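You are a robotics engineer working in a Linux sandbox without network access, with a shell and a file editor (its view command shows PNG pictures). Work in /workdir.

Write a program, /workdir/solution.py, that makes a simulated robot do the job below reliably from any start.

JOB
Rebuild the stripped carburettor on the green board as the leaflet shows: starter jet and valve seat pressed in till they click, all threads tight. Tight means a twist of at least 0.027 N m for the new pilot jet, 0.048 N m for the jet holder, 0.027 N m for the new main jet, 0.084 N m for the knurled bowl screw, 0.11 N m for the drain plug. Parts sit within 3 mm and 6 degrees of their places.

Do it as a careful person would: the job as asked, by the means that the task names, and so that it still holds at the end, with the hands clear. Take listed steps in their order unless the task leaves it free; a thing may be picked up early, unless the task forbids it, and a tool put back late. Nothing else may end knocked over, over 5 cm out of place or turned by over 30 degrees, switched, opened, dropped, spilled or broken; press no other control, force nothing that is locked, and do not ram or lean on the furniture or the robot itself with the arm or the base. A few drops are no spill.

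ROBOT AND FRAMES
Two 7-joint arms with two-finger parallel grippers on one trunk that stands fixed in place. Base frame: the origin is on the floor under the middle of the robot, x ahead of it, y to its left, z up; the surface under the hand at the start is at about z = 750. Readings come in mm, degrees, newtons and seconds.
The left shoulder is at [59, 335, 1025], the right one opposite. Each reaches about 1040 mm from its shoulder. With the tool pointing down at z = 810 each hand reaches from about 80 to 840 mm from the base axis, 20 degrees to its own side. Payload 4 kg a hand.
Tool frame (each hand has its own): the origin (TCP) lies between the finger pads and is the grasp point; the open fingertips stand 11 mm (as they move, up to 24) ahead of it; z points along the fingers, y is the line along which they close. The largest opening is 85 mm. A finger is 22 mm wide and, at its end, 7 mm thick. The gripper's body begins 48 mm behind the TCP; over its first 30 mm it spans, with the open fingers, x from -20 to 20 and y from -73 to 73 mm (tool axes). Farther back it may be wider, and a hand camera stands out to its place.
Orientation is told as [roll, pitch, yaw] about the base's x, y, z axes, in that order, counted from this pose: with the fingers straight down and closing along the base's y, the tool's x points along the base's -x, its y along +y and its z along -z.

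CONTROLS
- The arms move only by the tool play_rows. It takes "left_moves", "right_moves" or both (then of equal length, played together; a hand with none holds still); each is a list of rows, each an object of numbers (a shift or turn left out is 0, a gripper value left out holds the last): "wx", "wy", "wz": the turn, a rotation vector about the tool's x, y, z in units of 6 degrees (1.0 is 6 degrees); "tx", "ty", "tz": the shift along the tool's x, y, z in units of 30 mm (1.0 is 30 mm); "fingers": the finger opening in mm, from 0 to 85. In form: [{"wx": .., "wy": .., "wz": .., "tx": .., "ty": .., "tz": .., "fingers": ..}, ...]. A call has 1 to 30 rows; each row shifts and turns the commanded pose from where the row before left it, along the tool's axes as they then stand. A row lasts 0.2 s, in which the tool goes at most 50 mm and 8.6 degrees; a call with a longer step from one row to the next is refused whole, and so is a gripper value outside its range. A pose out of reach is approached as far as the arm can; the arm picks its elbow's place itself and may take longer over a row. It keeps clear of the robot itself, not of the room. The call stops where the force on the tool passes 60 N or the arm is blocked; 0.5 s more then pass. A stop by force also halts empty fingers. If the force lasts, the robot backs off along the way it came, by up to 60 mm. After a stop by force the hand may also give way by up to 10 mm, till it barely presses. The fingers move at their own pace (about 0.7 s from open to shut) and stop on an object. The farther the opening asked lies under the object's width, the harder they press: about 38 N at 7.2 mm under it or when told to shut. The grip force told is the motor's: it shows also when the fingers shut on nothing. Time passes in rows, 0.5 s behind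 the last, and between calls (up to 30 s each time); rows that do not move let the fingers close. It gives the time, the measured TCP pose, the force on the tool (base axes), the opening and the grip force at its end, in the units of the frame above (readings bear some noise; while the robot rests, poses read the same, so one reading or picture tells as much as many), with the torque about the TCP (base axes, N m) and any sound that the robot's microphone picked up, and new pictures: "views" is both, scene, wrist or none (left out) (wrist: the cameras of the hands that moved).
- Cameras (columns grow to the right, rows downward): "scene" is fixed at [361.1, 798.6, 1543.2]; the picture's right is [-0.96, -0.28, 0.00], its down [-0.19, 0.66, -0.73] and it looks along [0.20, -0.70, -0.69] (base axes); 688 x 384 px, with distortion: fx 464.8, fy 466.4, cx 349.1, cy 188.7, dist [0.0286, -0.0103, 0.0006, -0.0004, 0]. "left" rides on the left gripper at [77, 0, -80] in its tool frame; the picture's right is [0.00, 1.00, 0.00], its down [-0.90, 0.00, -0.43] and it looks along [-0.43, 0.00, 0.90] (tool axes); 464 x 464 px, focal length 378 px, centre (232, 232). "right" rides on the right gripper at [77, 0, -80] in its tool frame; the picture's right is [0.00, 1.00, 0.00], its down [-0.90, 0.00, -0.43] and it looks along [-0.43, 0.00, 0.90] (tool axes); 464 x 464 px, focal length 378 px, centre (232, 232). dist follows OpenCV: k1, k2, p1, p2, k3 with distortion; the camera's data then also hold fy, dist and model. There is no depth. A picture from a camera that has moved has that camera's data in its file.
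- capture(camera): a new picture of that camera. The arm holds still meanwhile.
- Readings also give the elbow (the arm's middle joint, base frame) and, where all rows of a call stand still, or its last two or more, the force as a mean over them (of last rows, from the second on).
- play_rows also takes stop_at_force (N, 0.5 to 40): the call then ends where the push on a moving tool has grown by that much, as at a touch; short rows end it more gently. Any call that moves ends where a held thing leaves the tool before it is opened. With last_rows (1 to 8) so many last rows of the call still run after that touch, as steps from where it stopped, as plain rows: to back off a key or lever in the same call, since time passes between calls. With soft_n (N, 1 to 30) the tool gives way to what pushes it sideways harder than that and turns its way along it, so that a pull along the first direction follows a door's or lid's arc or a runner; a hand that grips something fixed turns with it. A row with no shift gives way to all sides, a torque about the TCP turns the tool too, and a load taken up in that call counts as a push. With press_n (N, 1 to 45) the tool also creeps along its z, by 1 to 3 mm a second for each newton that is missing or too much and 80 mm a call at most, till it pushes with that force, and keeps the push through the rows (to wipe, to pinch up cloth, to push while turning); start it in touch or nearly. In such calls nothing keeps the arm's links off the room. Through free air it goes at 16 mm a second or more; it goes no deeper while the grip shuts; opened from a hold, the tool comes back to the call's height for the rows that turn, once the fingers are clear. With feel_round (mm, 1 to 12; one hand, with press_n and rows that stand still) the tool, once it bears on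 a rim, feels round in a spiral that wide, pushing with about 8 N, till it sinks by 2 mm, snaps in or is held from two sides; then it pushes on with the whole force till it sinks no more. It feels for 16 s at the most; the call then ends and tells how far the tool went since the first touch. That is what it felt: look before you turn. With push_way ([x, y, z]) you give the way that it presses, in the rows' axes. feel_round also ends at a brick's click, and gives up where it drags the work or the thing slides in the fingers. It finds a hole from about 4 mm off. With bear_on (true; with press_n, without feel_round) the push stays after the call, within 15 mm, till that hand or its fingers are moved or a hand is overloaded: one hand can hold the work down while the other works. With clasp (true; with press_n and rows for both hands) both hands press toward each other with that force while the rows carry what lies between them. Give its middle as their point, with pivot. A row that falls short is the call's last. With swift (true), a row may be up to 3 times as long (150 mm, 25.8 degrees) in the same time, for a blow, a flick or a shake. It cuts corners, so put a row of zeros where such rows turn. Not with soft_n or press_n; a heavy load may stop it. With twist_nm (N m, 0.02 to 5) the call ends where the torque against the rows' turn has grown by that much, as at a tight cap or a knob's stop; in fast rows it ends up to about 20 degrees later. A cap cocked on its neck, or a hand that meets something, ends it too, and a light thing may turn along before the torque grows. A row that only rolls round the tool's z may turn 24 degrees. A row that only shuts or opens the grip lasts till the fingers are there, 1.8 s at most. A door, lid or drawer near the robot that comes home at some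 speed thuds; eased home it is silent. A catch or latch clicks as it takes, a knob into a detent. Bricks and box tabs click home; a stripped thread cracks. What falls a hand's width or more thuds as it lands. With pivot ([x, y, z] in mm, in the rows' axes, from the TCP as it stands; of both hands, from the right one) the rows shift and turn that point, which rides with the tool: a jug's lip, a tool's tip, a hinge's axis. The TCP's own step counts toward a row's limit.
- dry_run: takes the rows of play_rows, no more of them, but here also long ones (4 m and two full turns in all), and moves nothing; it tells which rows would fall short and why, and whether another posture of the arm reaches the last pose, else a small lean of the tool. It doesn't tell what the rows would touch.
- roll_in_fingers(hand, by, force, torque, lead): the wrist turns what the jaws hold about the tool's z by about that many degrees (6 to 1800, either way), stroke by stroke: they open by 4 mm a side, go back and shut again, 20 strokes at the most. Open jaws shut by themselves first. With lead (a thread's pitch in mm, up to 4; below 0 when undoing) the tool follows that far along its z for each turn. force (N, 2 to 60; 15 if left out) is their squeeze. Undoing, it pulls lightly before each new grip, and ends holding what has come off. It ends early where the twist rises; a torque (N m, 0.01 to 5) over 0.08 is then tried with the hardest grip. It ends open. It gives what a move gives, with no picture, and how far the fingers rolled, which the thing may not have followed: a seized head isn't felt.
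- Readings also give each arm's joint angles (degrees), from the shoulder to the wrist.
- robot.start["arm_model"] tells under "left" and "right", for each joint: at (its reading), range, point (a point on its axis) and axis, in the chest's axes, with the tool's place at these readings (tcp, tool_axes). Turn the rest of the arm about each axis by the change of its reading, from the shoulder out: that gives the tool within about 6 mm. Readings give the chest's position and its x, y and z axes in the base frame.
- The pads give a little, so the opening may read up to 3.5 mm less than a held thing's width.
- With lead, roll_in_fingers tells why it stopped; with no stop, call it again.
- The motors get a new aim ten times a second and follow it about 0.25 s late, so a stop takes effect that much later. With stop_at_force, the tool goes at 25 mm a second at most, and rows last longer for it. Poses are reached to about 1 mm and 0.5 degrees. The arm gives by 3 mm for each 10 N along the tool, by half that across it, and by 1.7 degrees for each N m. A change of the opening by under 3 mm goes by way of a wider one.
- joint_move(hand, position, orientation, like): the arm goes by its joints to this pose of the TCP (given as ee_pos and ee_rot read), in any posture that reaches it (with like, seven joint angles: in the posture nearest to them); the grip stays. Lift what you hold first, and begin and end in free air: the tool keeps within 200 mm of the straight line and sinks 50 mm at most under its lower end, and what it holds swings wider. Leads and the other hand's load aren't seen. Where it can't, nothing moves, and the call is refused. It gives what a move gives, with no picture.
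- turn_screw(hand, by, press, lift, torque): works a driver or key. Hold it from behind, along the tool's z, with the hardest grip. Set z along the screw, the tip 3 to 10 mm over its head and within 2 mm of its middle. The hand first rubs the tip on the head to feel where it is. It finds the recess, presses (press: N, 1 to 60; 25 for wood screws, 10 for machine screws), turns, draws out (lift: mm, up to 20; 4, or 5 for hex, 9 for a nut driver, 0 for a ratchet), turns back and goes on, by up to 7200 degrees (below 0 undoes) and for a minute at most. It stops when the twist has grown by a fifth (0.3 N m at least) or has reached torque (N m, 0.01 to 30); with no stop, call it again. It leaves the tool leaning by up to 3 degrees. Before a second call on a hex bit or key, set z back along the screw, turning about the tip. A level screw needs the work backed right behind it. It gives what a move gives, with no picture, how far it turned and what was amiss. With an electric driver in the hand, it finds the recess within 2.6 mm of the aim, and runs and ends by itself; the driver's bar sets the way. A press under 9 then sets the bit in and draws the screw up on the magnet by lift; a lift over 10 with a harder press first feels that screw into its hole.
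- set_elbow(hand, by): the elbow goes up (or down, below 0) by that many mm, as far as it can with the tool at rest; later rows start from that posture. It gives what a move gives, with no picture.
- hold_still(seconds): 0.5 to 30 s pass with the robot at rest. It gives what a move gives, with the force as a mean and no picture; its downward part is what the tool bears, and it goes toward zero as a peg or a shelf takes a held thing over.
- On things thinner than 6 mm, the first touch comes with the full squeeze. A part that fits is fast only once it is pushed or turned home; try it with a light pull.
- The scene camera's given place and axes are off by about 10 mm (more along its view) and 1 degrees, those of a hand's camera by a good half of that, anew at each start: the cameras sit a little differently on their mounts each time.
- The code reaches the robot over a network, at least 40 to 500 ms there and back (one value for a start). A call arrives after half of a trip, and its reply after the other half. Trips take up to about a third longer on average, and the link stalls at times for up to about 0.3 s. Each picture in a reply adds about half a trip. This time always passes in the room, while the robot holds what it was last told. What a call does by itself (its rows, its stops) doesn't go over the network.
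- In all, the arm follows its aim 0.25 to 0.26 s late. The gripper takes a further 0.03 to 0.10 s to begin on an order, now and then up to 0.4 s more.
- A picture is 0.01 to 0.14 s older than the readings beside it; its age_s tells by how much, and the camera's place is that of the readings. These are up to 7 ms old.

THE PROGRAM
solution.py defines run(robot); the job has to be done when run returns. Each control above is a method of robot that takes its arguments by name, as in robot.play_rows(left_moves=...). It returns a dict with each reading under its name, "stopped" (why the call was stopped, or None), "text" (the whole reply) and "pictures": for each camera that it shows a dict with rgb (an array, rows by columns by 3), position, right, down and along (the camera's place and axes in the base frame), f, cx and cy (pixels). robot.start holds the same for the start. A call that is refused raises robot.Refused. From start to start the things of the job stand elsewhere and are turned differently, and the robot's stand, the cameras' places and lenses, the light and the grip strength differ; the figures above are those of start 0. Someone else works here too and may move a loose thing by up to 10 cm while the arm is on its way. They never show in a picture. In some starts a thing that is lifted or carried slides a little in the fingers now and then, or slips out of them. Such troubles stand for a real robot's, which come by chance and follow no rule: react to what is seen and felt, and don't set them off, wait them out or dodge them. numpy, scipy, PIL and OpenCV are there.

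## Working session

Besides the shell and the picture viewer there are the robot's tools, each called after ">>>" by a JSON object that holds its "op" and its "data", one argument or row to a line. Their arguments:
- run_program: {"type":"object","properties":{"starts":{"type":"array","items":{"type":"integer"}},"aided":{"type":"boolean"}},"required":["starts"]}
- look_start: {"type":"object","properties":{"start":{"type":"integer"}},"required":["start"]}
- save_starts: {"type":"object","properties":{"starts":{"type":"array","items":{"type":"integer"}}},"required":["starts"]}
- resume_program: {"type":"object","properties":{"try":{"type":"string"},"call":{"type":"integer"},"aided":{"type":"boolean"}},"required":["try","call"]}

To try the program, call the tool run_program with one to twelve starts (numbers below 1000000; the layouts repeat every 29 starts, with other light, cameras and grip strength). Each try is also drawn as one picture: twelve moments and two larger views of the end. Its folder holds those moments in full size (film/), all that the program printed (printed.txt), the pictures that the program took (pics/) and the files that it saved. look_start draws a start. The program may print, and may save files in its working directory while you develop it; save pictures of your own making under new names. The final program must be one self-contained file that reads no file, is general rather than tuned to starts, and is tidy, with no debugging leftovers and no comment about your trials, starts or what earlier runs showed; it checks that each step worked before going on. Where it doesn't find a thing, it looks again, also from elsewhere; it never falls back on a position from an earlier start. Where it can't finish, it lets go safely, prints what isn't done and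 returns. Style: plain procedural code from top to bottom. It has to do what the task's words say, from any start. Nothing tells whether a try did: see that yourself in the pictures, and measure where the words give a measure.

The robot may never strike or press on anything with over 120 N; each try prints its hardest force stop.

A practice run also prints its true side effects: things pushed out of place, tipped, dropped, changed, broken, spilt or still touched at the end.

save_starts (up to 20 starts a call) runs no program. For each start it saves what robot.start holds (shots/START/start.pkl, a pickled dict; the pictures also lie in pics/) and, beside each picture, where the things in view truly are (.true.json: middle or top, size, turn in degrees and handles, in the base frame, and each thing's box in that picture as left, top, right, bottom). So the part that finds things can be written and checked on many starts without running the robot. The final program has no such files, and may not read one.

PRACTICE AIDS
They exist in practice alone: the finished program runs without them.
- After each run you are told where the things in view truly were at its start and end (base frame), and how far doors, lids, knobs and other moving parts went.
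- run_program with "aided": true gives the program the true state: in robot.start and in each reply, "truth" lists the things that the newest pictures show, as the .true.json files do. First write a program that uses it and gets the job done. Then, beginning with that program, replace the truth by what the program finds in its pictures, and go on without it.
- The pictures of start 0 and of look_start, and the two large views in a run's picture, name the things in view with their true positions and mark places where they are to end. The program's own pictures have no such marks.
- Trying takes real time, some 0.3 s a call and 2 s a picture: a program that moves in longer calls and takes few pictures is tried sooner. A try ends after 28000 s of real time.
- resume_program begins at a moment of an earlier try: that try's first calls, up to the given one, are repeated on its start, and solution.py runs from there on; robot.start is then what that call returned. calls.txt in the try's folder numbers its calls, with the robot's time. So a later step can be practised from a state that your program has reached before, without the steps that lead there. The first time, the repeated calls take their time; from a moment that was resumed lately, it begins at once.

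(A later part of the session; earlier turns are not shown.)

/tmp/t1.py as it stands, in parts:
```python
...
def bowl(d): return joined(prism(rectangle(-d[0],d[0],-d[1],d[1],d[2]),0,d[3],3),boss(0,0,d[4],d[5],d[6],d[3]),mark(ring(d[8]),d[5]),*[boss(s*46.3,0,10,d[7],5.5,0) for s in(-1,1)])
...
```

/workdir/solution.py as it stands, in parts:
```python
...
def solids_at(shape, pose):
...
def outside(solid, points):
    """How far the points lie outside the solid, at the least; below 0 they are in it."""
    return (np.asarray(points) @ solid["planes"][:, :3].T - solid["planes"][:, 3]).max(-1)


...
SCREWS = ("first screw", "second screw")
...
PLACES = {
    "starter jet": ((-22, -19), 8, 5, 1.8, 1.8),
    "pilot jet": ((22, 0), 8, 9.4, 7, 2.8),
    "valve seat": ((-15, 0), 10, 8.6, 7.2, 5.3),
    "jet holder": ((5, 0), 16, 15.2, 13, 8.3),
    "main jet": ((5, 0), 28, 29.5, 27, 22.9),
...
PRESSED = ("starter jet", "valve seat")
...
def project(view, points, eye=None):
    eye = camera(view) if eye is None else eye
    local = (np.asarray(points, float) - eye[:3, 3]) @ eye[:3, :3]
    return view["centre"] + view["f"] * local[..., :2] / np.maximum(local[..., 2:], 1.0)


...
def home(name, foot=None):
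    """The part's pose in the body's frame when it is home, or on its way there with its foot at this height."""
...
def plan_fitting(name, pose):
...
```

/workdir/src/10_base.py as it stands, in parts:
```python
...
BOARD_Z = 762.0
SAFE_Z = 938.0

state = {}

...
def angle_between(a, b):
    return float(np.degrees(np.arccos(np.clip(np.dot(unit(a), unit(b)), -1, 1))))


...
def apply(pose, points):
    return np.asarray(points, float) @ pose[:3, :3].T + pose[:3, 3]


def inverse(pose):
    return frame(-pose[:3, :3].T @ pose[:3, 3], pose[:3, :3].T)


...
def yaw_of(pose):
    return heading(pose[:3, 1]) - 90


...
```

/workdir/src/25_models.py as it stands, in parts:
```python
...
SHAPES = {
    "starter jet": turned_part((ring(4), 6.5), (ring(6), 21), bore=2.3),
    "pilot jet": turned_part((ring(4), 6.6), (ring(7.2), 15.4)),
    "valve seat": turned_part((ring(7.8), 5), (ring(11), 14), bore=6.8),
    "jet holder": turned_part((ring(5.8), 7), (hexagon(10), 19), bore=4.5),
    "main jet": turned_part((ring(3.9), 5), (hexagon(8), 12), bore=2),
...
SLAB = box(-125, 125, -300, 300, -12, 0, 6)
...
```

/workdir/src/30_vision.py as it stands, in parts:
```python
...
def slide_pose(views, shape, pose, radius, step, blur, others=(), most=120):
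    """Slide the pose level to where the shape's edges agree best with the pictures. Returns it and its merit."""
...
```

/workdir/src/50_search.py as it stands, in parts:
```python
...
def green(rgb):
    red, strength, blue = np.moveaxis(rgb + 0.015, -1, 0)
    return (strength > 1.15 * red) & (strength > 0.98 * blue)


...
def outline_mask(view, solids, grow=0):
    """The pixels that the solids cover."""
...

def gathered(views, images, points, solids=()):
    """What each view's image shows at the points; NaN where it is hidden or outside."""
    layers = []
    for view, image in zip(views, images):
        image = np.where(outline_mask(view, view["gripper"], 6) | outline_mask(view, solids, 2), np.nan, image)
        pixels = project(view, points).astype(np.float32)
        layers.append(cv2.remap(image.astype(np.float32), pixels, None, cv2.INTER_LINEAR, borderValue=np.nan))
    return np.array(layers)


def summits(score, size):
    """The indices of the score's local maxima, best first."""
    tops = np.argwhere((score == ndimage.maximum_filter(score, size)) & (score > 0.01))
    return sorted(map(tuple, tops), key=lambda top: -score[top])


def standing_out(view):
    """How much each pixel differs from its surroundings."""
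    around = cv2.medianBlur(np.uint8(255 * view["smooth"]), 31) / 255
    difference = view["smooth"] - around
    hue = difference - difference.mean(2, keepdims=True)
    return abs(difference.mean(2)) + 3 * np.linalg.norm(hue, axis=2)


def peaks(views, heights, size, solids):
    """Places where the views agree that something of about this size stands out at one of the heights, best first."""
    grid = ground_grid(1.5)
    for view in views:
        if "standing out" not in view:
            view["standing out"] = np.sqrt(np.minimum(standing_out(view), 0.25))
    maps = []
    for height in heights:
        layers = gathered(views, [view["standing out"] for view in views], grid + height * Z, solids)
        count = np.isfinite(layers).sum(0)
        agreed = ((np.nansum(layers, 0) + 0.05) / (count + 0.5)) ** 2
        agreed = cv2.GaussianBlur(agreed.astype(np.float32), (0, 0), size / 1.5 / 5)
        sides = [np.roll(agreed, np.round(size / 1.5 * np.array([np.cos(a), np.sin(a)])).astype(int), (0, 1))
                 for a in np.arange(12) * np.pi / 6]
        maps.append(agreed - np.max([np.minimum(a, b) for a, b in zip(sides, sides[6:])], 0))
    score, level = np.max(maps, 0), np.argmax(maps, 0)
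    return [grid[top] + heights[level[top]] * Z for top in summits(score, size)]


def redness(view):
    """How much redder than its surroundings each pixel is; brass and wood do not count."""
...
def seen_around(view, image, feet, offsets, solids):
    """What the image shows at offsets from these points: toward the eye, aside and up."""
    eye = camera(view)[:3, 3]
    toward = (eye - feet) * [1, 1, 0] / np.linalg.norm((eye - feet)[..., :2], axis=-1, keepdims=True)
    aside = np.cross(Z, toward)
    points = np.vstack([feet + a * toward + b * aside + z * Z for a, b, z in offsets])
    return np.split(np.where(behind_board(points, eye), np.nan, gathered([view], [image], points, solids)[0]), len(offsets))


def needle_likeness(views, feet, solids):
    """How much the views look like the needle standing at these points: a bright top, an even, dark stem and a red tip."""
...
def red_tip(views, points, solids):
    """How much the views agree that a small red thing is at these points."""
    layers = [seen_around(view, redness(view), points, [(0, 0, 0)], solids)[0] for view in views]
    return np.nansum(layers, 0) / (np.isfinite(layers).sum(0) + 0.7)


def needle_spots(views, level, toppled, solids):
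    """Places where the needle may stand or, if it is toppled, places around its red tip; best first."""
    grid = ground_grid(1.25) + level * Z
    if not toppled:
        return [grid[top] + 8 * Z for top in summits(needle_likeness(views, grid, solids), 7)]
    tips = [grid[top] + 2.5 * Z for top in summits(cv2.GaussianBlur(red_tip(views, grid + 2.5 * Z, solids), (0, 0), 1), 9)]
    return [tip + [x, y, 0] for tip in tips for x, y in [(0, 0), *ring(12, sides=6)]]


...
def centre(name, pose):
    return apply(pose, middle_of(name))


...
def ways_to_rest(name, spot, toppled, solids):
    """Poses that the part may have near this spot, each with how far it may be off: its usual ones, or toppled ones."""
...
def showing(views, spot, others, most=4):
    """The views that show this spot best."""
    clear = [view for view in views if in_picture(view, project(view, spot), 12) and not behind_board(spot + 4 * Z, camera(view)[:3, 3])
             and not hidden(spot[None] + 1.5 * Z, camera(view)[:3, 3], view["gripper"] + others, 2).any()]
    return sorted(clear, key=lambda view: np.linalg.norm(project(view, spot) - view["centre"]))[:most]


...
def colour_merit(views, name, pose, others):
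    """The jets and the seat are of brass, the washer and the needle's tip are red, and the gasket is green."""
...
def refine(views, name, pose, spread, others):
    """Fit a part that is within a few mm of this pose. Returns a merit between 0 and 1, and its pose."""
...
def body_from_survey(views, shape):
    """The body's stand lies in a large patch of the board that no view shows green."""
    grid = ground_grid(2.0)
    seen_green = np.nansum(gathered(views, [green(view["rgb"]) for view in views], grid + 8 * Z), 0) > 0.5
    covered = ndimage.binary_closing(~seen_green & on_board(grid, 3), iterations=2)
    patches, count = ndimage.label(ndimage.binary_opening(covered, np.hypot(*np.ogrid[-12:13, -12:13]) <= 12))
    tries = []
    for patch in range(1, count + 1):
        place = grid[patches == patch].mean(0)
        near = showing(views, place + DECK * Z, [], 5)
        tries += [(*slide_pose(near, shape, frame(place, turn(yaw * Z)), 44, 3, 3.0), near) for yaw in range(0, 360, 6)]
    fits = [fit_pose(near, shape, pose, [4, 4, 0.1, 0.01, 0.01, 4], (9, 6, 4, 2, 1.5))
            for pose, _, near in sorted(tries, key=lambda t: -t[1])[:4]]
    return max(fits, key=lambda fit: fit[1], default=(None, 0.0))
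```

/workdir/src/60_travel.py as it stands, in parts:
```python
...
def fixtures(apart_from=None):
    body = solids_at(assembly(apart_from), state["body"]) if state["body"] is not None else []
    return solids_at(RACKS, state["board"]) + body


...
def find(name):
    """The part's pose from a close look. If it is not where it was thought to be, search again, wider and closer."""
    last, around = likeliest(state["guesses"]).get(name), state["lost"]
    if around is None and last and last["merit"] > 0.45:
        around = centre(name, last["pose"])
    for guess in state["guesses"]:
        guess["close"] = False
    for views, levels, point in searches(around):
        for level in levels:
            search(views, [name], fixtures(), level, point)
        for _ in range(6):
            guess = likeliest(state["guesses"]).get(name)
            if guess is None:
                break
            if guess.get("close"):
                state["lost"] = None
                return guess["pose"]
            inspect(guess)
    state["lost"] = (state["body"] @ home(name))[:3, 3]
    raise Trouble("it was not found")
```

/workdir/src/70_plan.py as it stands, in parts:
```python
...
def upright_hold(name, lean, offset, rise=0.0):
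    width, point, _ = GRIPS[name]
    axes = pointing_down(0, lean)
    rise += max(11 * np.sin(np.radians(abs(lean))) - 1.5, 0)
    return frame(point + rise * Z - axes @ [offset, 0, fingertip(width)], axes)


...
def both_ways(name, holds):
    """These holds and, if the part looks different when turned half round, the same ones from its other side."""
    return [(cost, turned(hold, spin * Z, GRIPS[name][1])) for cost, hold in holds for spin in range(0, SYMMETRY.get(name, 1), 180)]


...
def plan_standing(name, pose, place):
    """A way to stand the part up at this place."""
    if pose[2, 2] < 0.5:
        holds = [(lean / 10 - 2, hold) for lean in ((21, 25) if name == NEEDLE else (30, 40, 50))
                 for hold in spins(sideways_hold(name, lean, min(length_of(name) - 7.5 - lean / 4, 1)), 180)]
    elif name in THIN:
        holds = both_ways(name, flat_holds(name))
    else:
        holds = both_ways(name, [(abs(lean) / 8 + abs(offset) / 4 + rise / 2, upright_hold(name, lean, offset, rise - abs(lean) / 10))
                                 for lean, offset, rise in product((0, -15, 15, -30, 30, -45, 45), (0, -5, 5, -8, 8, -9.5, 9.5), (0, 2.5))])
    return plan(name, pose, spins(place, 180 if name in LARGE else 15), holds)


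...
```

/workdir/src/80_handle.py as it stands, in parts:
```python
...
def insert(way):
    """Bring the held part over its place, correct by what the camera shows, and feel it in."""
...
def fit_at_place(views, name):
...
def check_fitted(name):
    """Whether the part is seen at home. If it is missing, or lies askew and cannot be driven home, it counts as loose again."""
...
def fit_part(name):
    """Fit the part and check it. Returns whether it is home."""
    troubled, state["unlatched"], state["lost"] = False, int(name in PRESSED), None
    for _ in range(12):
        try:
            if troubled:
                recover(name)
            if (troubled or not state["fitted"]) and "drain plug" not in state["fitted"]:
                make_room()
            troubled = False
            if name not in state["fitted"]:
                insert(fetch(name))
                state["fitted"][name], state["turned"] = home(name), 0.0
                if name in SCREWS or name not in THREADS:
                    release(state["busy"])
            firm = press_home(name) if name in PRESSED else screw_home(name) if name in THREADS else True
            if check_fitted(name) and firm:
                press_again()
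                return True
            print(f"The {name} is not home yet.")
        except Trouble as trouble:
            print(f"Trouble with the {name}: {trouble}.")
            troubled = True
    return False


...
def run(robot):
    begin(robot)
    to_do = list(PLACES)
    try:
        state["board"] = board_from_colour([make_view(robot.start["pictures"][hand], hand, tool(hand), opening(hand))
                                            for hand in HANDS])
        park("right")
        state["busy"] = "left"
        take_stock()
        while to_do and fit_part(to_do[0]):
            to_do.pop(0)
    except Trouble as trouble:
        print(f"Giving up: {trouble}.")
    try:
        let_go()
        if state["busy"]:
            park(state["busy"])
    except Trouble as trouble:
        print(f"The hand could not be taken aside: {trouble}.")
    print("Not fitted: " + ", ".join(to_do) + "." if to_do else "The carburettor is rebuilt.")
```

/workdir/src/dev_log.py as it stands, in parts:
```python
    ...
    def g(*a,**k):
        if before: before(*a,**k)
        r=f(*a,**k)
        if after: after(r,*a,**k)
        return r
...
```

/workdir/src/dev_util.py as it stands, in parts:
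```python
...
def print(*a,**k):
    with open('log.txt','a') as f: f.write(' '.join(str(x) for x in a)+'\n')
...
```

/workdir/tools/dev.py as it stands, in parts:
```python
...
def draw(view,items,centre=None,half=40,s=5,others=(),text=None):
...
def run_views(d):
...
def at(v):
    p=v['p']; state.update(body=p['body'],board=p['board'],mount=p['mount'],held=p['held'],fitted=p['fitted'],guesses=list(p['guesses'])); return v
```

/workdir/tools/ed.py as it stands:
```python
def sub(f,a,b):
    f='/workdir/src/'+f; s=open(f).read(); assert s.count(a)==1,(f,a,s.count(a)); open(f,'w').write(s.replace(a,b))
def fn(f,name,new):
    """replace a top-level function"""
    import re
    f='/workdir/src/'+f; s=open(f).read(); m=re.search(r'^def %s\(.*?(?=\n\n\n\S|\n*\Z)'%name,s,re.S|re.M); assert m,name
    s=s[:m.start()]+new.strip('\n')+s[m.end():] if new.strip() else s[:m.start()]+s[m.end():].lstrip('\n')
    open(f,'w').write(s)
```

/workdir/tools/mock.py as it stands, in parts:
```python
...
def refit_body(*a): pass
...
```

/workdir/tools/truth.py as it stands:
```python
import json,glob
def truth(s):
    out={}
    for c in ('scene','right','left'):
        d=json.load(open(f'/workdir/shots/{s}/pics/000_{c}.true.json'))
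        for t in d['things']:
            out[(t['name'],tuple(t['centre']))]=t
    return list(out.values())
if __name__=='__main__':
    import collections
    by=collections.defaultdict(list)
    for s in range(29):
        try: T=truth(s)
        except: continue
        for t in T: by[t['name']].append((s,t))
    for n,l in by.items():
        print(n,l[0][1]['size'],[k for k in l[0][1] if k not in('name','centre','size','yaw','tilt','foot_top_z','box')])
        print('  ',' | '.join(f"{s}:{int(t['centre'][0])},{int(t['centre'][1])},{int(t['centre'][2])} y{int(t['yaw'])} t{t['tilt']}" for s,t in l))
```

View /tmp/a.png

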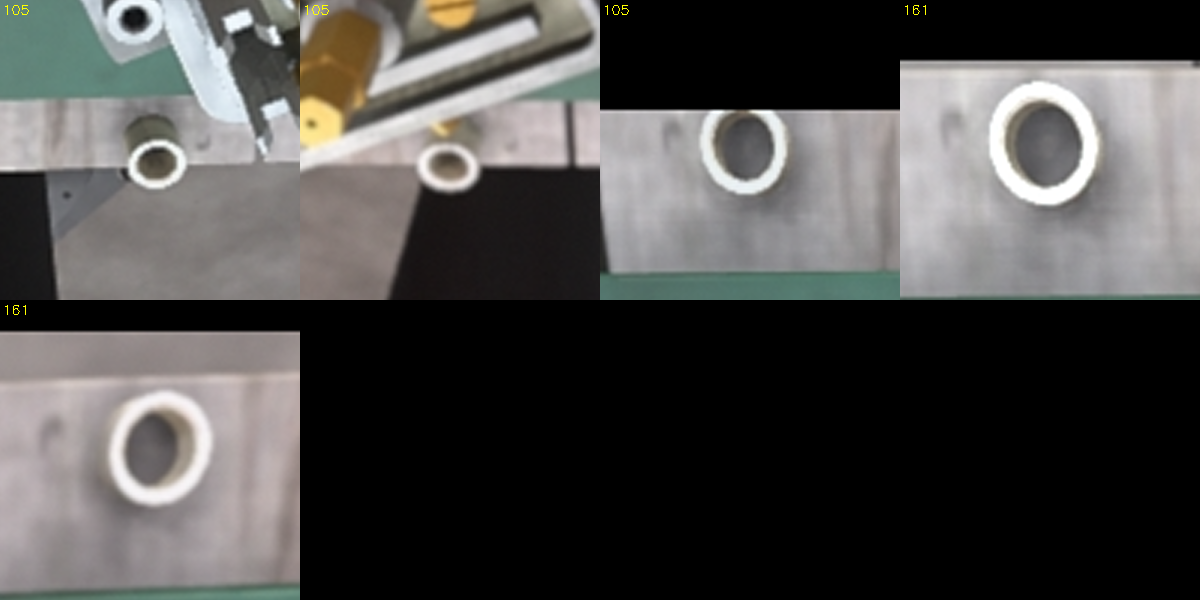

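```bash
cd /workdir; export OMP_NUM_THREADS=1 OPENBLAS_NUM_THREADS=1; cat > /tmp/p6.py <<'E'
exec(open('/workdir/tools/dev.py').read())
V=run_views(485); c=np.array([492,-75,756.]); N='jet baffle'; last=None
for i in range(19,312):
    G=[(g['name'],round(g['merit'],2),centre(g['name'],g['pose']).round().tolist(),g.get('close')) for g in V.P[i]['guesses'] if np.linalg.norm((centre(g['name'],g['pose'])-c)[:2])<45]
    if G!=last: print(i,round(V.P[i]['t']),G)
    last=G
V=run_views(486)
for i in (54,55,56):
    v=at(V[i]); print(i,[(g['name'],round(g['merit'],2),centre(g['name'],g['pose']).round().tolist()) for g in V.P[i]['guesses'] if np.linalg.norm((centre(g['name'],g['pose'])-[500,305,756])[:2])<45],apply(inverse(state['board']),[500.2,305,756]),state['board'][:3,3],yaw_of(state['board']))
cv2.imwrite('/tmp/a.png',np.hstack([draw(V[i],[(SLAB,state['board'])],centre=np.array([500,305,756.]),half=100,s=2) for i in (54,55,56)]))
E
python3 /tmp/p6.py; W=200 ./lg 485 | head -50 | grep -vE "grip|advance|release|body #"
```

```text
19 88 [('drain plug', 0.53, [499.0, -75.0, 759.0], False)]
121 994 [('drain plug', 0.53, [499.0, -75.0, 759.0], False), ('jet baffle', np.float64(0.3), [506.0, -103.0, 758.0], None)]
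131 1043 [('drain plug', 0.53, [499.0, -75.0, 759.0], False)]
167 1174 [('drain plug', 0.53, [499.0, -75.0, 759.0], False), ('jet baffle', 0.31, [506.0, -106.0, 758.0], None), ('jet baffle', 0.31, [506.0, -106.0, 758.0], None)]
171 1186 [('drain plug', 0.53, [499.0, -75.0, 759.0], False), ('jet baffle', 0.31, [506.0, -106.0, 758.0], None)]
173 1191 [('drain plug', 0.53, [499.0, -75.0, 759.0], False)]
199 1274 [('drain plug', 0.53, [499.0, -75.0, 759.0], False), ('jet baffle', np.float64(0.32), [507.0, -103.0, 758.0], None)]
209 1324 [('drain plug', 0.53, [499.0, -75.0, 759.0], False)]
245 1475 [('drain plug', 0.53, [499.0, -75.0, 759.0], False), ('jet baffle', 0.29, [506.0, -106.0, 758.0], False)]
254 1517 [('drain plug', 0.53, [499.0, -75.0, 759.0], False)]
270 1562 [('drain plug', 0.53, [499.0, -75.0, 759.0], False), ('jet baffle', np.float64(0.29), [507.0, -103.0, 758.0], None)]
276 1596 [('drain plug', 0.53, [499.0, -75.0, 759.0], False)]
310 1725 [('jet baffle', 0.75, [492.0, -75.0, 756.0], None)]
54 [('main jet', 0.61, [500.0, 305.0, 756.0])] [-140.    194.74   -6.  ] [640.14 110.21 762.  ] -0.017977850078978008
55 [('main jet', 0.61, [500.0, 305.0, 756.0])] [-140.    194.74   -6.  ] [640.14 110.21 762.  ] -0.017977850078978008
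56 [('main jet', 0.69, [500.0, 305.0, 756.0])] [-140.    194.74   -6.  ] [640.14 110.21 762.  ] -0.017977850078978008
== /workdir/runs/037_start485
 11.4 calibrate left [-3.9 -0.1 5.5 0.2 -0.2 0.3]
 37.5 calibrate right [0.5 -4.1 14.6 -0.2 0.4 -0.3]
 49.1 survey (300,) 16
 49.1 body (([639.2, -92.3, 762.5]), -7) 0.52 None
 49.1 search #18 () pilot jet 0.67 [521.8 168.8 769.7]; starter jet 0.64 [734.5 -120.3 772.6]; main jet 0.63 [593.1 -284.3 768.3]; jet holder 0.62 [611.2 -2.4 771.2]; float needle 0.61 [727.7 5
 49.1 carry body [-10. 0. 0.] -60
 90.5 carried [-0.3 0.6 0.1] 0.4
 95.3 inspect #22 starter jet -> starter jet 0.67 [734.3 -120.1 772.4] | true None
 116.6 HEARD snap
 136.1 pressed starter jet 8 True (([-20.5, -23.6, 21.8]), ([-1.6, -0.2, 7.6]))
 140.4 seen #27 starter jet merit 0.64 miss [-0.2 0.2 -1.2] tilt 0.4 yaw -2 None
 150.7 inspect #29 pilot jet -> pilot jet 0.67 [522.1 168.9 769.8] | true None
 403.0 strokes True 24 66 66 66 66 66 66 66 66 66 66 66 66 66 66 66(0.05) 66 66 66 65 66 65 66 66 66 66(-0.04) 66 66 66(0.06) 66 66 66(0.05) 66 30!(-0.06) 11!(0.00) total 2176
 407.3 seen #34 pilot jet merit 0.61 miss [0. -0. -0.2] tilt 0.2 yaw 1 None
 414.1 inspect #36 valve seat -> valve seat 0.44 [495. 112.8 755.4] T90 | true None
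 445.3 inspect #40 valve seat -> valve seat 0.65 [534.9 30.1 769.2]; main jet 0.42 [534. 28. 768.]; jet holder 0.36 [537.2 31.5 771.5] | true None
 475.8 HEARD snap
 478.9 pressed valve seat 8 True (([-9.2, 2.1, 18.8]), ([-2. , -1.1, 7.7]))
 483.6 seen #45 valve seat merit 0.67 miss [-0.1 -0. 0.3] tilt 0.6 yaw 2 None
 494.1 inspect #47 jet holder -> | true None
 526.2 survey (240, ([611.2, -2.4, 771.2])) 6
 526.2 search #53 (0,) jet holder 0.64 [611.1 -2. 771.4]
 526.2 search #53 (10,) jet holder 0.64 [611.1 -2. 771.4]
 531.8 inspect #55 jet holder -> | true None
```

View /tmp/a.png

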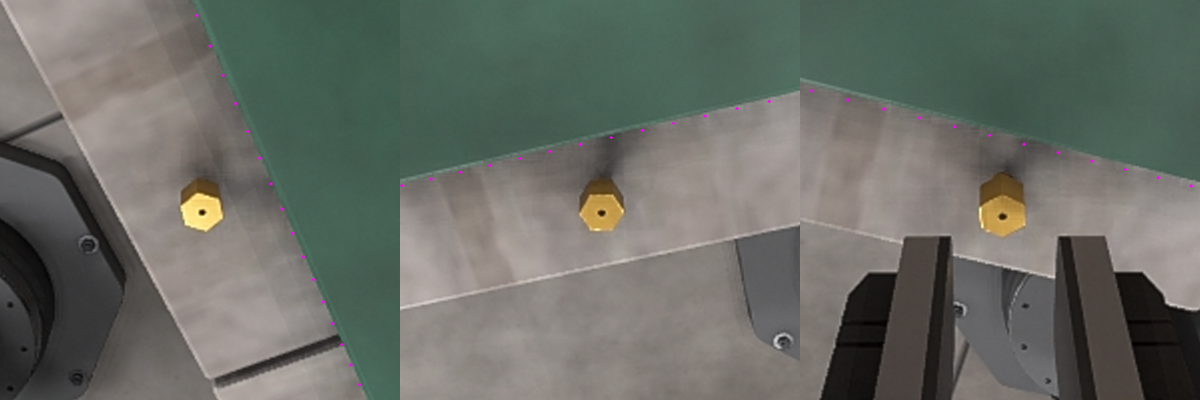

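```bash
cd /workdir; export OMP_NUM_THREADS=1 OPENBLAS_NUM_THREADS=1; W=200 ./lg 485 | awk '$1>490 && $1<700' | grep -vE "grip|advance|release|body #"; for s in 483 484 486 487 488 489 490 491 511; do echo == $s; W=170 ./lg $s | grep -E "\-> \||survey \(2|PRINT|pop|thud|False [0-9]"; W=250 ./lg $s | grep -E "strokes" | awk '{printf "%s ", $NF}'; echo;  W=250 ./lg $s | grep seen | sed 's/.*#[0-9]* //; s/ None//; s/merit//; s/miss//' | awk '{printf "%s; ", $0}' | cut -c1-1000; done; cat > /tmp/p7.py <<'E'
exec(open('/workdir/tools/dev.py').read())
V=run_views(485); c=np.array([611.2,-2.4,771.2]); N='jet holder'; ims=[]
for a in (46,54):
    vs=V[a:a+2]; at(vs[0]); oth=fixtures()
    print(len(showing(vs,c,oth)))
    slid=sorted([(*slide_pose(vs,SHAPES[N],q,6,1,.8,(),80),sp) for q,sp in ways_to_rest(N,c,0,oth)],key=lambda t:-t[1])
    for q,m,sp in slid[:4]:
        mm,q2=refine(vs,N,q,sp,oth); print(a,'slide %.2f merit %.2f colour %.2f'%(m,mm,colour_merit(vs,N,q2,oth)),centre(N,q2),len(showing(vs,centre(N,q2),oth)))
    ims+=[draw(v,[],centre=c,half=50,s=3,text=str(a)) for v in vs]
cv2.imwrite('/tmp/a.png',np.hstack(ims))
E
python3 /tmp/p7.py
```

```text
 494.1 inspect #47 jet holder -> | true None
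 526.2 survey (240, ([611.2, -2.4, 771.2])) 6
 526.2 search #53 (0,) jet holder 0.64 [611.1 -2. 771.4]
 526.2 search #53 (10,) jet holder 0.64 [611.1 -2. 771.4]
 531.8 inspect #55 jet holder -> | true None
 538.2 search #57 (103.2,) 
 579.5 survey (300,) 16
 579.5 search #73 (0,) jet holder 0.64 [611.3 -2.2 771.4]
 587.0 inspect #75 jet holder -> jet holder 0.62 [611. -1.9 771.4] | true None
== 483
1545.3 PRINT Trouble with the intake collar: stopped in row 3 (right hand): the held thing left the tool; the commanded pose is now the measured one.
1561.3 inspect #136 intake collar -> | true None
1581.4 survey (240, ([571.5, -185.1, 844.1])) 6
1642.1 PRINT The carburettor is rebuilt.
2197 2164 2165 2229 2212 1834 
starter jet  0.59  [-0.1 0.4 -0.5] tilt 0.5 yaw 1; pilot jet  0.68  [0.2 0.1 -0.7] tilt 0.3 yaw 2; valve seat  0.71  [-0.1 -0.1 0.1] tilt 0.1 yaw 1; jet holder  0.75  [0.2 0.2 -0.8] tilt 0.1 yaw 45; main jet  0.60  [0.1 0.1 -0.3] tilt 0.1 yaw 45; float needle  0.47  [0.1 0.2 0.7] tilt 0.1 yaw 3; jet baffle  0.74  [-0.3 0.4 0.1] tilt 0.5 yaw -6; twin float  0.63  [0.1 0.1 -0.5] tilt 0.9 yaw 0; gasket  0.69  [-0.2 0. -0.2] tilt 0.5 yaw 0; float bowl  0.66  [-0.5 -0.1 0.1] tilt 0.4 yaw 0; first screw  0.62  [-0.1 0. 0.2] tilt 0.5 yaw 4; second screw  0.64  [0.4 0.1 -0.2] tilt 0.3 yaw -1; copper washer  0.82  [-0.1 0.7 0.3] tilt 0.1 yaw -1; drain plug  0.57  [0.2 -0.3 -0.9] tilt 0.9 yaw 8; intake collar  0.69  [-0.7 0.3 1.6] tilt 3.2 yaw 1; 
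== 484
1446.0 PRINT The carburettor is rebuilt.
2138 2166 2167 2233 2227 1832 
starter jet  0.62  [-0. 0.3 -1.2] tilt 0.5 yaw 2; pilot jet  0.68  [0.1 -0.1 -0.6] tilt 0.4 yaw 4; valve seat  0.67  [0.1 0. -0.] tilt 0.3 yaw -4; jet holder  0.67  [0.1 0.1 0.] tilt 0.5 yaw 18; main jet  0.49  [0.1 -0. -0.] tilt 0.3 yaw 14; float needle  0.49  [0.1 0.1 0.9] tilt 0.3 yaw 1; jet baffle  0.73  [0.6 -0. -0.1] tilt 0.3 yaw -1; twin float  0.60  [0.7 0.2 -0.1] tilt 1.7 yaw 0; gasket  0.69  [0.1 0.2 -0.5] tilt 0.5 yaw 0; float bowl  0.65  [-0. 0.3 0.4] tilt 0.1 yaw -0; first screw  0.70  [-0.1 -0.1 0.3] tilt 0.8 yaw -7; second screw  0.58  [0.1 -0. -0.] tilt 0.5 yaw -8; copper washer  0.81  [-1.2 -0. 0.4] tilt 1.0 yaw -2; drain plug  0.58  [-0.5 -0.2 0.2] tilt 0.7 yaw 39; intake collar  0.74  [-0.1 -0.1 0.4] tilt 0.8 yaw -2; 
== 486
 803.4 PRINT Trouble with the main jet: the arm does not reach its goal.
 823.1 inspect #60 main jet -> | true None
 841.3 survey (240, ([500.2, 304.9, 755.9])) 6
1838.2 HEARD thud
1838.2 PRINT Trouble with the drain plug: stopped in row 11 (left hand): the held thing left the tool; the commanded pose is now the measured one.
1855.1 inspect #147 drain plug -> | true None
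1887.2 survey (240, ([551.8, -14.8, 947.9])) 6
1906.0 inspect #157 drain plug -> | true None
2164.8 PRINT The carburettor is rebuilt.
2162 2166 2167 2216 2213 1832 
starter jet  0.66  [0.1 0.4 -0.5] tilt 0.6 yaw -1; pilot jet  0.73  [0.1 -0. -0.8] tilt 0.3 yaw 1; valve seat  0.72  [0. 0.1 0.2] tilt 0.5 yaw 3; jet holder  0.73  [0. 0.2 -0.1] tilt 0.7 yaw 30; main jet  0.57  [0.1 -0.1 -0.1] tilt 0.2 yaw 32; float needle  0.56  [-0. -0.3 0.3] tilt 0.1 yaw 0; jet baffle  0.78  [-0.3 0.6 -0.2] tilt 0.3 yaw -0; twin float  0.59  [0.5 0.4 0.3] tilt 0.7 yaw 0; gasket  0.67  [0.1 -0.1 -0.2] tilt 0.5 yaw -0; float bowl  0.67  [-0.5 0.5 0.] tilt 0.1 yaw 0; first screw  0.73  [0. -0.1 0.2] tilt 0.5 yaw -2; second screw  0.64  [0.3 -0.3 -0.5] tilt 0.3 yaw 4; copper washer  0.85  [-0.5 0.1 -0.3] tilt 0.5 yaw 1; drain plug  0.60  [0.2 0.2 -0.] tilt 1.1 yaw -2; intake collar  0.75  [-0.8 0.3 -0.3] tilt 0.1 yaw -2; 
== 487
 907.6 inspect #77 twin float -> | true None
 916.3 inspect #79 twin float -> | true None
 921.9 inspect #81 twin float -> | true None
 935.6 inspect #83 twin float -> | true None
 960.3 survey (240, ([486. , 278.4, 770.6])) 6
1701.4 PRINT The carburettor is rebuilt.
2169 2163 2168 2239 2219 1829 
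starter jet  0.65  [-0.2 0.3 0.2] tilt 0.4 yaw -3; pilot jet  0.64  [0.1 -0. -0.5] tilt 0.2 yaw -5; valve seat  0.68  [-0. -0.1 0.1] tilt 0.0 yaw -3; jet holder  0.63  [-0.1 0.1 -0.6] tilt 0.4 yaw 0; main jet  0.51  [0.1 0.2 -0.2] tilt 0.3 yaw 0; float needle  0.45  [0.5 0.1 -0.2] tilt 0.5 yaw -2; jet baffle  0.67  [-0.7 0.1 -0.4] tilt 0.7 yaw -1; twin float  0.55  [0.4 0. 0.] tilt 2.0 yaw -0; gasket  0.53  [-0.1 0.1 0.8] tilt 2.5 yaw -1; float bowl  0.62  [0.2 -0.4 0.5] tilt 0.5 yaw 0; first screw  0.58  [-0. -0.1 -0.5] tilt 0.3 yaw -5; second screw  0.65  [-0.1 0.2 -0.4] tilt 0.4 yaw 3; copper washer  0.72  [0.5 -0.6 0.4] tilt 0.3 yaw -0; drain plug  0.51  [0.2 0.6 -0.8] tilt 0.8 yaw 26; intake collar  0.66  [-0.4 0.5 1.] tilt 1.0 yaw 0; 
== 488
1614.3 PRINT The carburettor is rebuilt.
2168 2162 2163 2242 2220 1834 
starter jet  0.59  [-0.1 0.2 -0.4] tilt 0.3 yaw 1; pilot jet  0.66  [0.1 0. -0.6] tilt 0.2 yaw 0; valve seat  0.70  [-0. -0.1 0.1] tilt 0.2 yaw 2; jet holder  0.70  [-0. -0.1 0.3] tilt 0.3 yaw -1; main jet  0.55  [-0.1 0.2 -0.4] tilt 0.1 yaw 4; float needle  0.52  [-0. -0.3 0.5] tilt 0.2 yaw -2; jet baffle  0.75  [0.4 -0.6 0.2] tilt 0.3 yaw -2; twin float  0.59  [0.2 0.1 -0.2] tilt 1.7 yaw 0; gasket  0.59  [-0.3 -0.2 0.2] tilt 1.6 yaw -0; float bowl  0.69  [-0.2 0.3 -0.3] tilt 0.1 yaw 0; first screw  0.61  [-0.1 -0.2 -0.5] tilt 0.4 yaw 6; second screw  0.65  [0. -0.2 -0.1] tilt 0.6 yaw 6; copper washer  0.77  [0.1 -0. -0.1] tilt 0.7 yaw -1; drain plug  0.58  [0.1 -0.3 0.2] tilt 1.0 yaw 28; intake collar  0.72  [-1.4 -0.4 0.1] tilt 0.7 yaw 1; 
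== 489
 930.9 HEARD thud
 930.9 PRINT Trouble with the jet baffle: stopped in row 7 (left hand): the held thing left the tool; the commanded pose is now the measured one.
 982.1 survey (240, ([590.6, 74.3, 945.4])) 6
1185.4 inspect #96 jet baffle -> | true None
1193.0 inspect #98 jet baffle -> | true None
1198.7 inspect #100 jet baffle -> | true None
1213.3 inspect #102 jet baffle -> | true None
1239.2 survey (240, ([535.8, -105. , 770.1])) 6
2068.3 PRINT The carburettor is rebuilt.
2172 2167 2167 2305 2237 1834 
starter jet  0.65  [-0.1 0.6 -0.4] tilt 0.4 yaw -2; pilot jet  0.67  [0.2 0.1 -0.4] tilt 0.3 yaw -0; valve seat  0.75  [-0.1 0.2 -0.] tilt 0.2 yaw 0; jet holder  0.70  [0. 0.2 -0.] tilt 0.4 yaw 15; main jet  0.61  [-0.1 0.1 0.2] tilt 0.0 yaw 14; float needle  0.58  [-0.2 0. 0.] tilt 0.2 yaw -1; jet baffle  0.23  [-0.5 0.1 1.2] tilt 1.8 yaw -5; jet baffle  0.77  [0.4 -0.8 -0.3] tilt 0.6 yaw 1; twin float  0.59  [0.4 0.1 0.2] tilt 1.4 yaw 0; gasket  0.69  [0.2 0.5 0.1] tilt 0.7 yaw -0; float bowl  0.65  [0.1 0.6 0.4] tilt 0.9 yaw -0; first screw  0.73  [-0. -0.1 0.2] tilt 0.6 yaw -4; second screw  0.63  [0.1 -0.1 0.6] tilt 0.7 yaw -5; copper washer  0.81  [-0.1 0.1 0.1] tilt 0.3 yaw -0; drain plug  0.63  [-0.3 -0.2 0.5] tilt 0.4 yaw 43; intake collar  0.72  [-0.2 0. 0.4] tilt 0.6 yaw -0; 
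== 490
 146.2 inspect #29 pilot jet -> | true None
 189.2 survey (240, ([520.3, 48. , 770.])) 6
 548.5 HEARD pop
1559.2 inspect #123 drain plug -> | true None
1571.1 inspect #125 drain plug -> | true None
1577.5 inspect #127 drain plug -> | true None
1605.8 survey (240, ([589.3, -282.1, 759.])) 6
1824.6 PRINT The carburettor is rebuilt.
2148 2165 2167 2216 2230 1828 
starter jet  0.61  [-0.2 0.3 -0.7] tilt 0.2 yaw 7; pilot jet  0.68  [0.1 0. -0.6] tilt 0.3 yaw -3; valve seat  0.67  [0.1 0.1 0.2] tilt 0.1 yaw -1; jet holder  0.66  [0. 0.2 -0.2] tilt 0.4 yaw 16; main jet  0.53  [0. -0.1 -0.1] tilt 0.2 yaw 18; float needle  0.50  [-0.3 -0.2 -0.5] tilt 0.5 yaw 5; jet baffle  0.73  [-0.5 -0.5 -0.2] tilt 0.2 yaw -2; twin float  0.56  [0.1 -0.2 -0.1] tilt 1.5 yaw 0; gasket  0.51  [0.4 -0. 1.3] tilt 2.1 yaw -1; float bowl  0.62  [0. 0.2 -0.1] tilt 0.7 yaw 0; first screw  0.70  [0. -0.3 -0.2] tilt 0.6 yaw 3; second screw  0.57  [-0.1 0. -0.1] tilt 0.5 yaw 2; copper washer  0.77  [-0.5 -0. 0.] tilt 0.6 yaw 1; drain plug  0.55  [-0.4 -0.1 0.2] tilt 0.1 yaw 43; intake collar  0.70  [-0.4 0.2 0.5] tilt 0.3 yaw -1; 
== 491
1468.0 PRINT The carburettor is rebuilt.
2184 2166 2164 2229 2220 1830 
starter jet  0.58  [0. 0.5 -0.4] tilt 0.4 yaw -0; pilot jet  0.73  [0.1 -0. -0.6] tilt 0.3 yaw -3; valve seat  0.66  [-0. -0.1 0.5] tilt 0.3 yaw 3; jet holder  0.75  [-0.1 0.1 -0.3] tilt 0.4 yaw -0; main jet  0.60  [0. 0. -0.3] tilt 0.1 yaw -2; float needle  0.61  [0. -0.2 -0.2] tilt 0.3 yaw 1; jet baffle  0.76  [0.6 -0.3 0.1] tilt 0.6 yaw -2; twin float  0.64  [-0.2 -0.1 -0.3] tilt 0.4 yaw -0; gasket  0.64  [-0.7 0.1 2.] tilt 2.5 yaw 0; float bowl  0.65  [0.2 -0.3 0.6] tilt 0.3 yaw 1; first screw  0.64  [-0.1 0. -0.4] tilt 0.5 yaw 2; second screw  0.73  [0.2 0. -0.1] tilt 0.3 yaw 1; copper washer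  0.79  [-0.2 -0.5 -0.5] tilt 0.6 yaw -0; drain plug  0.64  [-0.2 0.4 -0.2] tilt 0.9 yaw 45; intake collar  0.68  [-1. 0. 0.5] tilt 0.5 yaw -0; 
== 511
 453.7 inspect #37 valve seat -> | true None
 483.4 survey (240, ([664.8, 118.4, 769.1])) 6
1636.7 PRINT The carburettor is rebuilt.
2194 2165 2168 2245 2228 1834 
starter jet  0.56  [-0.1 0.4 -0.6] tilt 0.4 yaw 4; pilot jet  0.70  [0.1 0. -0.5] tilt 0.1 yaw -2; valve seat  0.79  [0.1 -0. -0.2] tilt 0.2 yaw 4; jet holder  0.77  [0.1 0.2 -0.5] tilt 0.4 yaw 44; main jet  0.60  [-0. -0.1 0.3] tilt 0.1 yaw -12; float needle  0.44  [-0.2 -0.1 0.8] tilt 0.1 yaw 3; jet baffle  0.74  [0.5 -0.7 -0.9] tilt 0.4 yaw -3; twin float  0.65  [0.3 -0. -0.6] tilt 1.1 yaw -0; gasket  0.63  [0.2 0.1 -0.5] tilt 0.5 yaw 0; float bowl  0.61  [-0.1 -0.2 0.7] tilt 0.2 yaw 0; first screw  0.63  [0.1 -0.1 0.1] tilt 0.9 yaw -0; second screw  0.69  [0.1 -0.2 0.4] tilt 0.2 yaw 1; copper washer  0.72  [0.1 0.4 -0.2] tilt 0.3 yaw 1; drain plug  0.56  [0.2 -0.4 -0.9] tilt 0.8 yaw 25; intake collar  0.63  [-0.6 -0.1 0.6] tilt 0.8 yaw 1; 
1
46 slide 0.48 merit 0.61 colour 0.00 [611.01  -2.08 771.21] 1
46 slide 0.45 merit 0.58 colour 0.00 [611.    -2.04 771.27] 1
46 slide 0.38 merit 0.44 colour 0.00 [611.04  -2.12 771.34] 1
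1
54 slide 0.41 merit 0.67 colour 0.00 [610.89  -2.62 771.36] 1
54 slide 0.39 merit 0.65 colour 0.00 [610.87  -2.64 771.4 ] 1
54 slide 0.33 merit 0.47 colour 0.00 [610.86  -2.61 771.42] 1
```

```bash
cd /workdir; export OMP_NUM_THREADS=1 OPENBLAS_NUM_THREADS=1; cat > /tmp/e4.py <<'E'
exec(open('/workdir/tools/ed.py').read())
sub('50_search.py','''        return [grid[top] + 8 * Z for top in summits(needle_likeness(views, grid, solids), 7)]
''','''        likeness = np.vstack([needle_likeness(views, strip, solids) for strip in np.array_split(grid, 8)])
        return [grid[top] + 8 * Z for top in summits(likeness, 7)]
''')
sub('50_search.py','''cv2.medianBlur(np.uint8(255 * view["smooth"]), 31) / 255''','''cv2.medianBlur(np.uint8(255 * view["smooth"]), 31) / np.float32(255)''')
sub('50_search.py','''        layers = gathered(views, [view["standing out"] for view in views], grid + height * Z, solids)
        count = np.isfinite(layers).sum(0)
        agreed = ((np.nansum(layers, 0) + 0.05) / (count + 0.5)) ** 2
        agreed = cv2.GaussianBlur(agreed.astype(np.float32), (0, 0), size / 1.5 / 5)
''','''        total, count = summed(shown_at(view, view["standing out"], grid + height * Z, solids) for view in views)
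        agreed = cv2.GaussianBlur(np.float32((total + 0.05) / (count + 0.5)) ** 2, (0, 0), size / 1.5 / 5)
''')
fn('50_search.py','gathered','''def shown_at(view, image, points, solids=()):
    """What an image of this view shows at the points; NaN where they are hidden or outside."""
    image = np.where(outline_mask(view, view["gripper"], 6) | outline_mask(view, solids, 2), np.nan, image)
    return cv2.remap(np.float32(image), np.float32(project(view, points)), None, cv2.INTER_LINEAR, borderValue=np.nan)


def summed(layers):
    """At each point the sum of the layers that show it, and their count."""
    total, count = 0.0, 0
    for layer in layers:
        total, count = total + np.nan_to_num(layer), count + np.isfinite(layer)
    return total, count
''')
sub('50_search.py','gathered([view], [image], points, solids)[0]','shown_at(view, image, points, solids)')
sub('50_search.py','''    layers = [seen_around(view, redness(view), points, [(0, 0, 0)], solids)[0] for view in views]
    return np.nansum(layers, 0) / (np.isfinite(layers).sum(0) + 0.7)
''','''    total, count = summed(seen_around(view, redness(view), points, [(0, 0, 0)], solids)[0] for view in views)
    return np.divide(total, count + 0.7)
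''')
sub('50_search.py','''np.nansum(gathered(views, [green(view["rgb"]) for view in views], grid + 8 * Z), 0) > 0.5''','''summed(shown_at(view, green(view["rgb"]), grid + 8 * Z) for view in views)[0] > 0.5''')
sub('80_handle.py','''    """Fit the part and check it. Returns whether it is home."""
    troubled, state["unlatched"], state["lost"] = False, int(name in PRESSED), None
    for _ in range(12):
        try:''','''    """Fit the part and check it. Returns whether it is home. A first screw that went astray may have unseated the bowl."""
    troubled, begun, state["unlatched"], state["lost"] = False, state["now"]["t"], int(name in PRESSED), None
    for attempt in range(12):
        if state["now"]["t"] > begun + PATIENCE:
            break
        try:''')
sub('80_handle.py','''            if name not in state["fitted"]:
                insert(''','''            if name not in state["fitted"]:
                if attempt and name == SCREWS[0] and not ("float bowl" in state["fitted"] and check_fitted("float bowl")):
                    if not fit_part("float bowl"):
                        break
                insert(''')
sub('10_base.py','''SAFE_Z = 938.0
''','''SAFE_Z = 938.0
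PATIENCE = 1200.0  # seconds after which no new attempt at a part is begun
''')
sub('80_handle.py','''    print("Not fitted: " + ", ".join(to_do) + "." if to_do else "The carburettor is rebuilt.")''','''    to_do = [name for name in PLACES if name in to_do or name not in state["fitted"]]
    print("Not fitted: " + ", ".join(to_do) + "." if to_do else "The carburettor is rebuilt.")''')
E
python3 /tmp/e4.py; grep -n gathered src/[0-9]*.py; (time python3 /tmp/m1.py) 2>&1 | tail -12; cat > /tmp/p8.py <<'E'
exec(open('/workdir/tools/dev.py').read())
V=run_views(492)
for a in (124,135,140):
    vs=V[a:a+2]; at(vs[0]); state['fitted'].pop('first screw',None); state['held']=None; N='float bowl'; b0=state['body']
    refit_body(vs,N,solids_at(SHAPES[N], state["body"] @ home(N))); m,p=fit_at_place(vs,N); q=inverse(state['body']@home(N))@p
    w=plan_fitting(N,p)
    print(a,(inverse(b0)@state['body'])[:3,3],m,q[:3,3],angle_between(q[:3,2],Z),yaw_of(q),w and (w['cost'],w['lift']))
E
python3 /tmp/p8.py; ./mk; timeout 500 python3 tools/mock.py "[0,7]" 2>&1 | tail; python3 tools/names.py solution.py | grep -v "unused local"; awk 'length>140' solution.py | wc -l
```

```text
recognise 301 301 ['251408']
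needle_spots 307 307 ['257364']
recognise 307 307 ['257368']
recognise 307 307 ['257484']
recognise 307 307 ['257556']
recognise 307 307 ['257556']
{'hand': 0, 'gap': 0, 'nominal': 0, 'tool': 0, 'f': 0, 'centre': 0, 'rgb': 2583, 'smooth': 2583, 'gripper': 0, 'mount': 0, 'eye': 0, 'standing out': 861, ('field', 2.5): 1722, ('field', 0.8): 1722, 'redness': 861}
gasket 1.00 [ 705. -230.  772.]; copper washer 1.00 [ 655. -312.  772.]; first screw 1.00 [ 725. -312.  794.]; second screw 1.00 [ 725. -357.  794.]; intake collar 1.00 [ 571. -335.  787.]; pilot jet 0.69 [522. 169. 770.]; jet baffle 0.69 [492. -76. 756.]; main jet 0.63 [ 593. -284.  768.]; starter jet 0.63 [ 735. -120.  773.]; jet holder 0.60 [611.  -2. 771.]; twin float 0.57 [515. 238. 763.]; float needle 0.56 [727.  59. 770.]; valve seat 0.56 [495. 112. 756.]; drain plug 0.48 [ 518. -304.  771.]; float bowl 0.44 [ 572. -419.  780.]

real	0m19.599s
user	0m19.438s
sys	0m0.247s
124 [-0.28  0.45  0.  ] 0.41612580210172906 [0.72 4.78 2.62] 1.0948856902162287 1.6405826507571675 (2.92275105762889, array([ 0.,  0., 25.]))
135 [ 0.25  0.33 -0.03] 0.5375144250301733 [0.24 4.1  2.31] 3.320940506755396 2.632834874664212 (2.9222241545623984, array([ 0.,  0., 25.]))
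140 [ 0.04  0.06 -0.03] 0.5371330144331574 [0.1  4.07 2.08] 3.311536955160677 2.6034731062427596 (2.9217500840461907, array([ 0.,  0., 25.]))
0 starter  True 28s; pilot je True 201s; valve se True 28s; jet hold True 81s; main jet True 79s; float ne True 20s; jet baff True 20s; twin flo True 23s; gasket True 27s; float bo True 26s; first sc True 88s; second s True 87s; copper w True 26s; drain pl True 75s; intake c True 23s calls 371 t 839 cpu 5
7 starter  True 51s; pilot je True 212s; valve se True 28s; jet hold True 83s; main jet True 81s; float ne True 22s; jet baff True 21s; twin flo True 24s; gasket True 33s; float bo True 30s; first sc True 91s; second s True 96s; copper w True 26s; drain pl True 84s; intake c True 27s calls 395 t 914 cpu 5
unused globals ['rounded_box', 'run']
1
```

```bash
cd /workdir; export OMP_NUM_THREADS=1 OPENBLAS_NUM_THREADS=1; cat > /tmp/e5.py <<'E'
exec(open('/workdir/tools/ed.py').read())
sub('60_travel.py','''        for level in levels:
''','''        for level in levels if views else ():
''')
sub('70_plan.py','''        holds = both_ways(name, [(abs(lean) / 8 + abs(offset) / 4 + rise / 2, upright_hold(name, lean, offset, rise - abs(lean) / 10))
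                                 for lean, offset, rise in product((0, -15, 15, -30, 30, -45, 45), (0, -5, 5, -8, 8, -9.5, 9.5), (0, 2.5))])
''','''        leans, offsets = (0, -15, 15, -30, 30, -45, 45), (0, -5, 5, -8, 8, -9.5, 9.5)
        holds = both_ways(name, [(abs(lean) / 8 + abs(offset) / 4 + rise / 2, upright_hold(name, lean, offset, rise - abs(lean) / 10))
                                 for lean, offset, rise in product(leans, offsets, (0, 2.5))])
''')
E
python3 /tmp/e5.py; ./mk; awk 'length>140' solution.py; timeout 500 python3 tools/mock.py "[3]" 2>&1 | tail -3; cp -r src /tmp/src_038; cp solution.py /tmp/solution_038.py; grep -nE "open\(|pickle|truth|TODO" solution.py; wc solution.py
```

```text
                + [s for hand, pair in state["calibration"].items() for view in pair for s in finger_sights(view, mounts[hand], view["gap"])])
3 starter  True 76s; pilot je True 207s; valve se True 32s; jet hold True 83s; main jet True 79s; float ne True 21s; jet baff True 20s; twin flo True 26s; gasket True 27s; float bo True 26s; first sc True 88s; second s True 96s; copper w True 27s; drain pl True 76s; intake c True 21s calls 399 t 911 cpu 8
  2067  13672 102405 solution.py
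```

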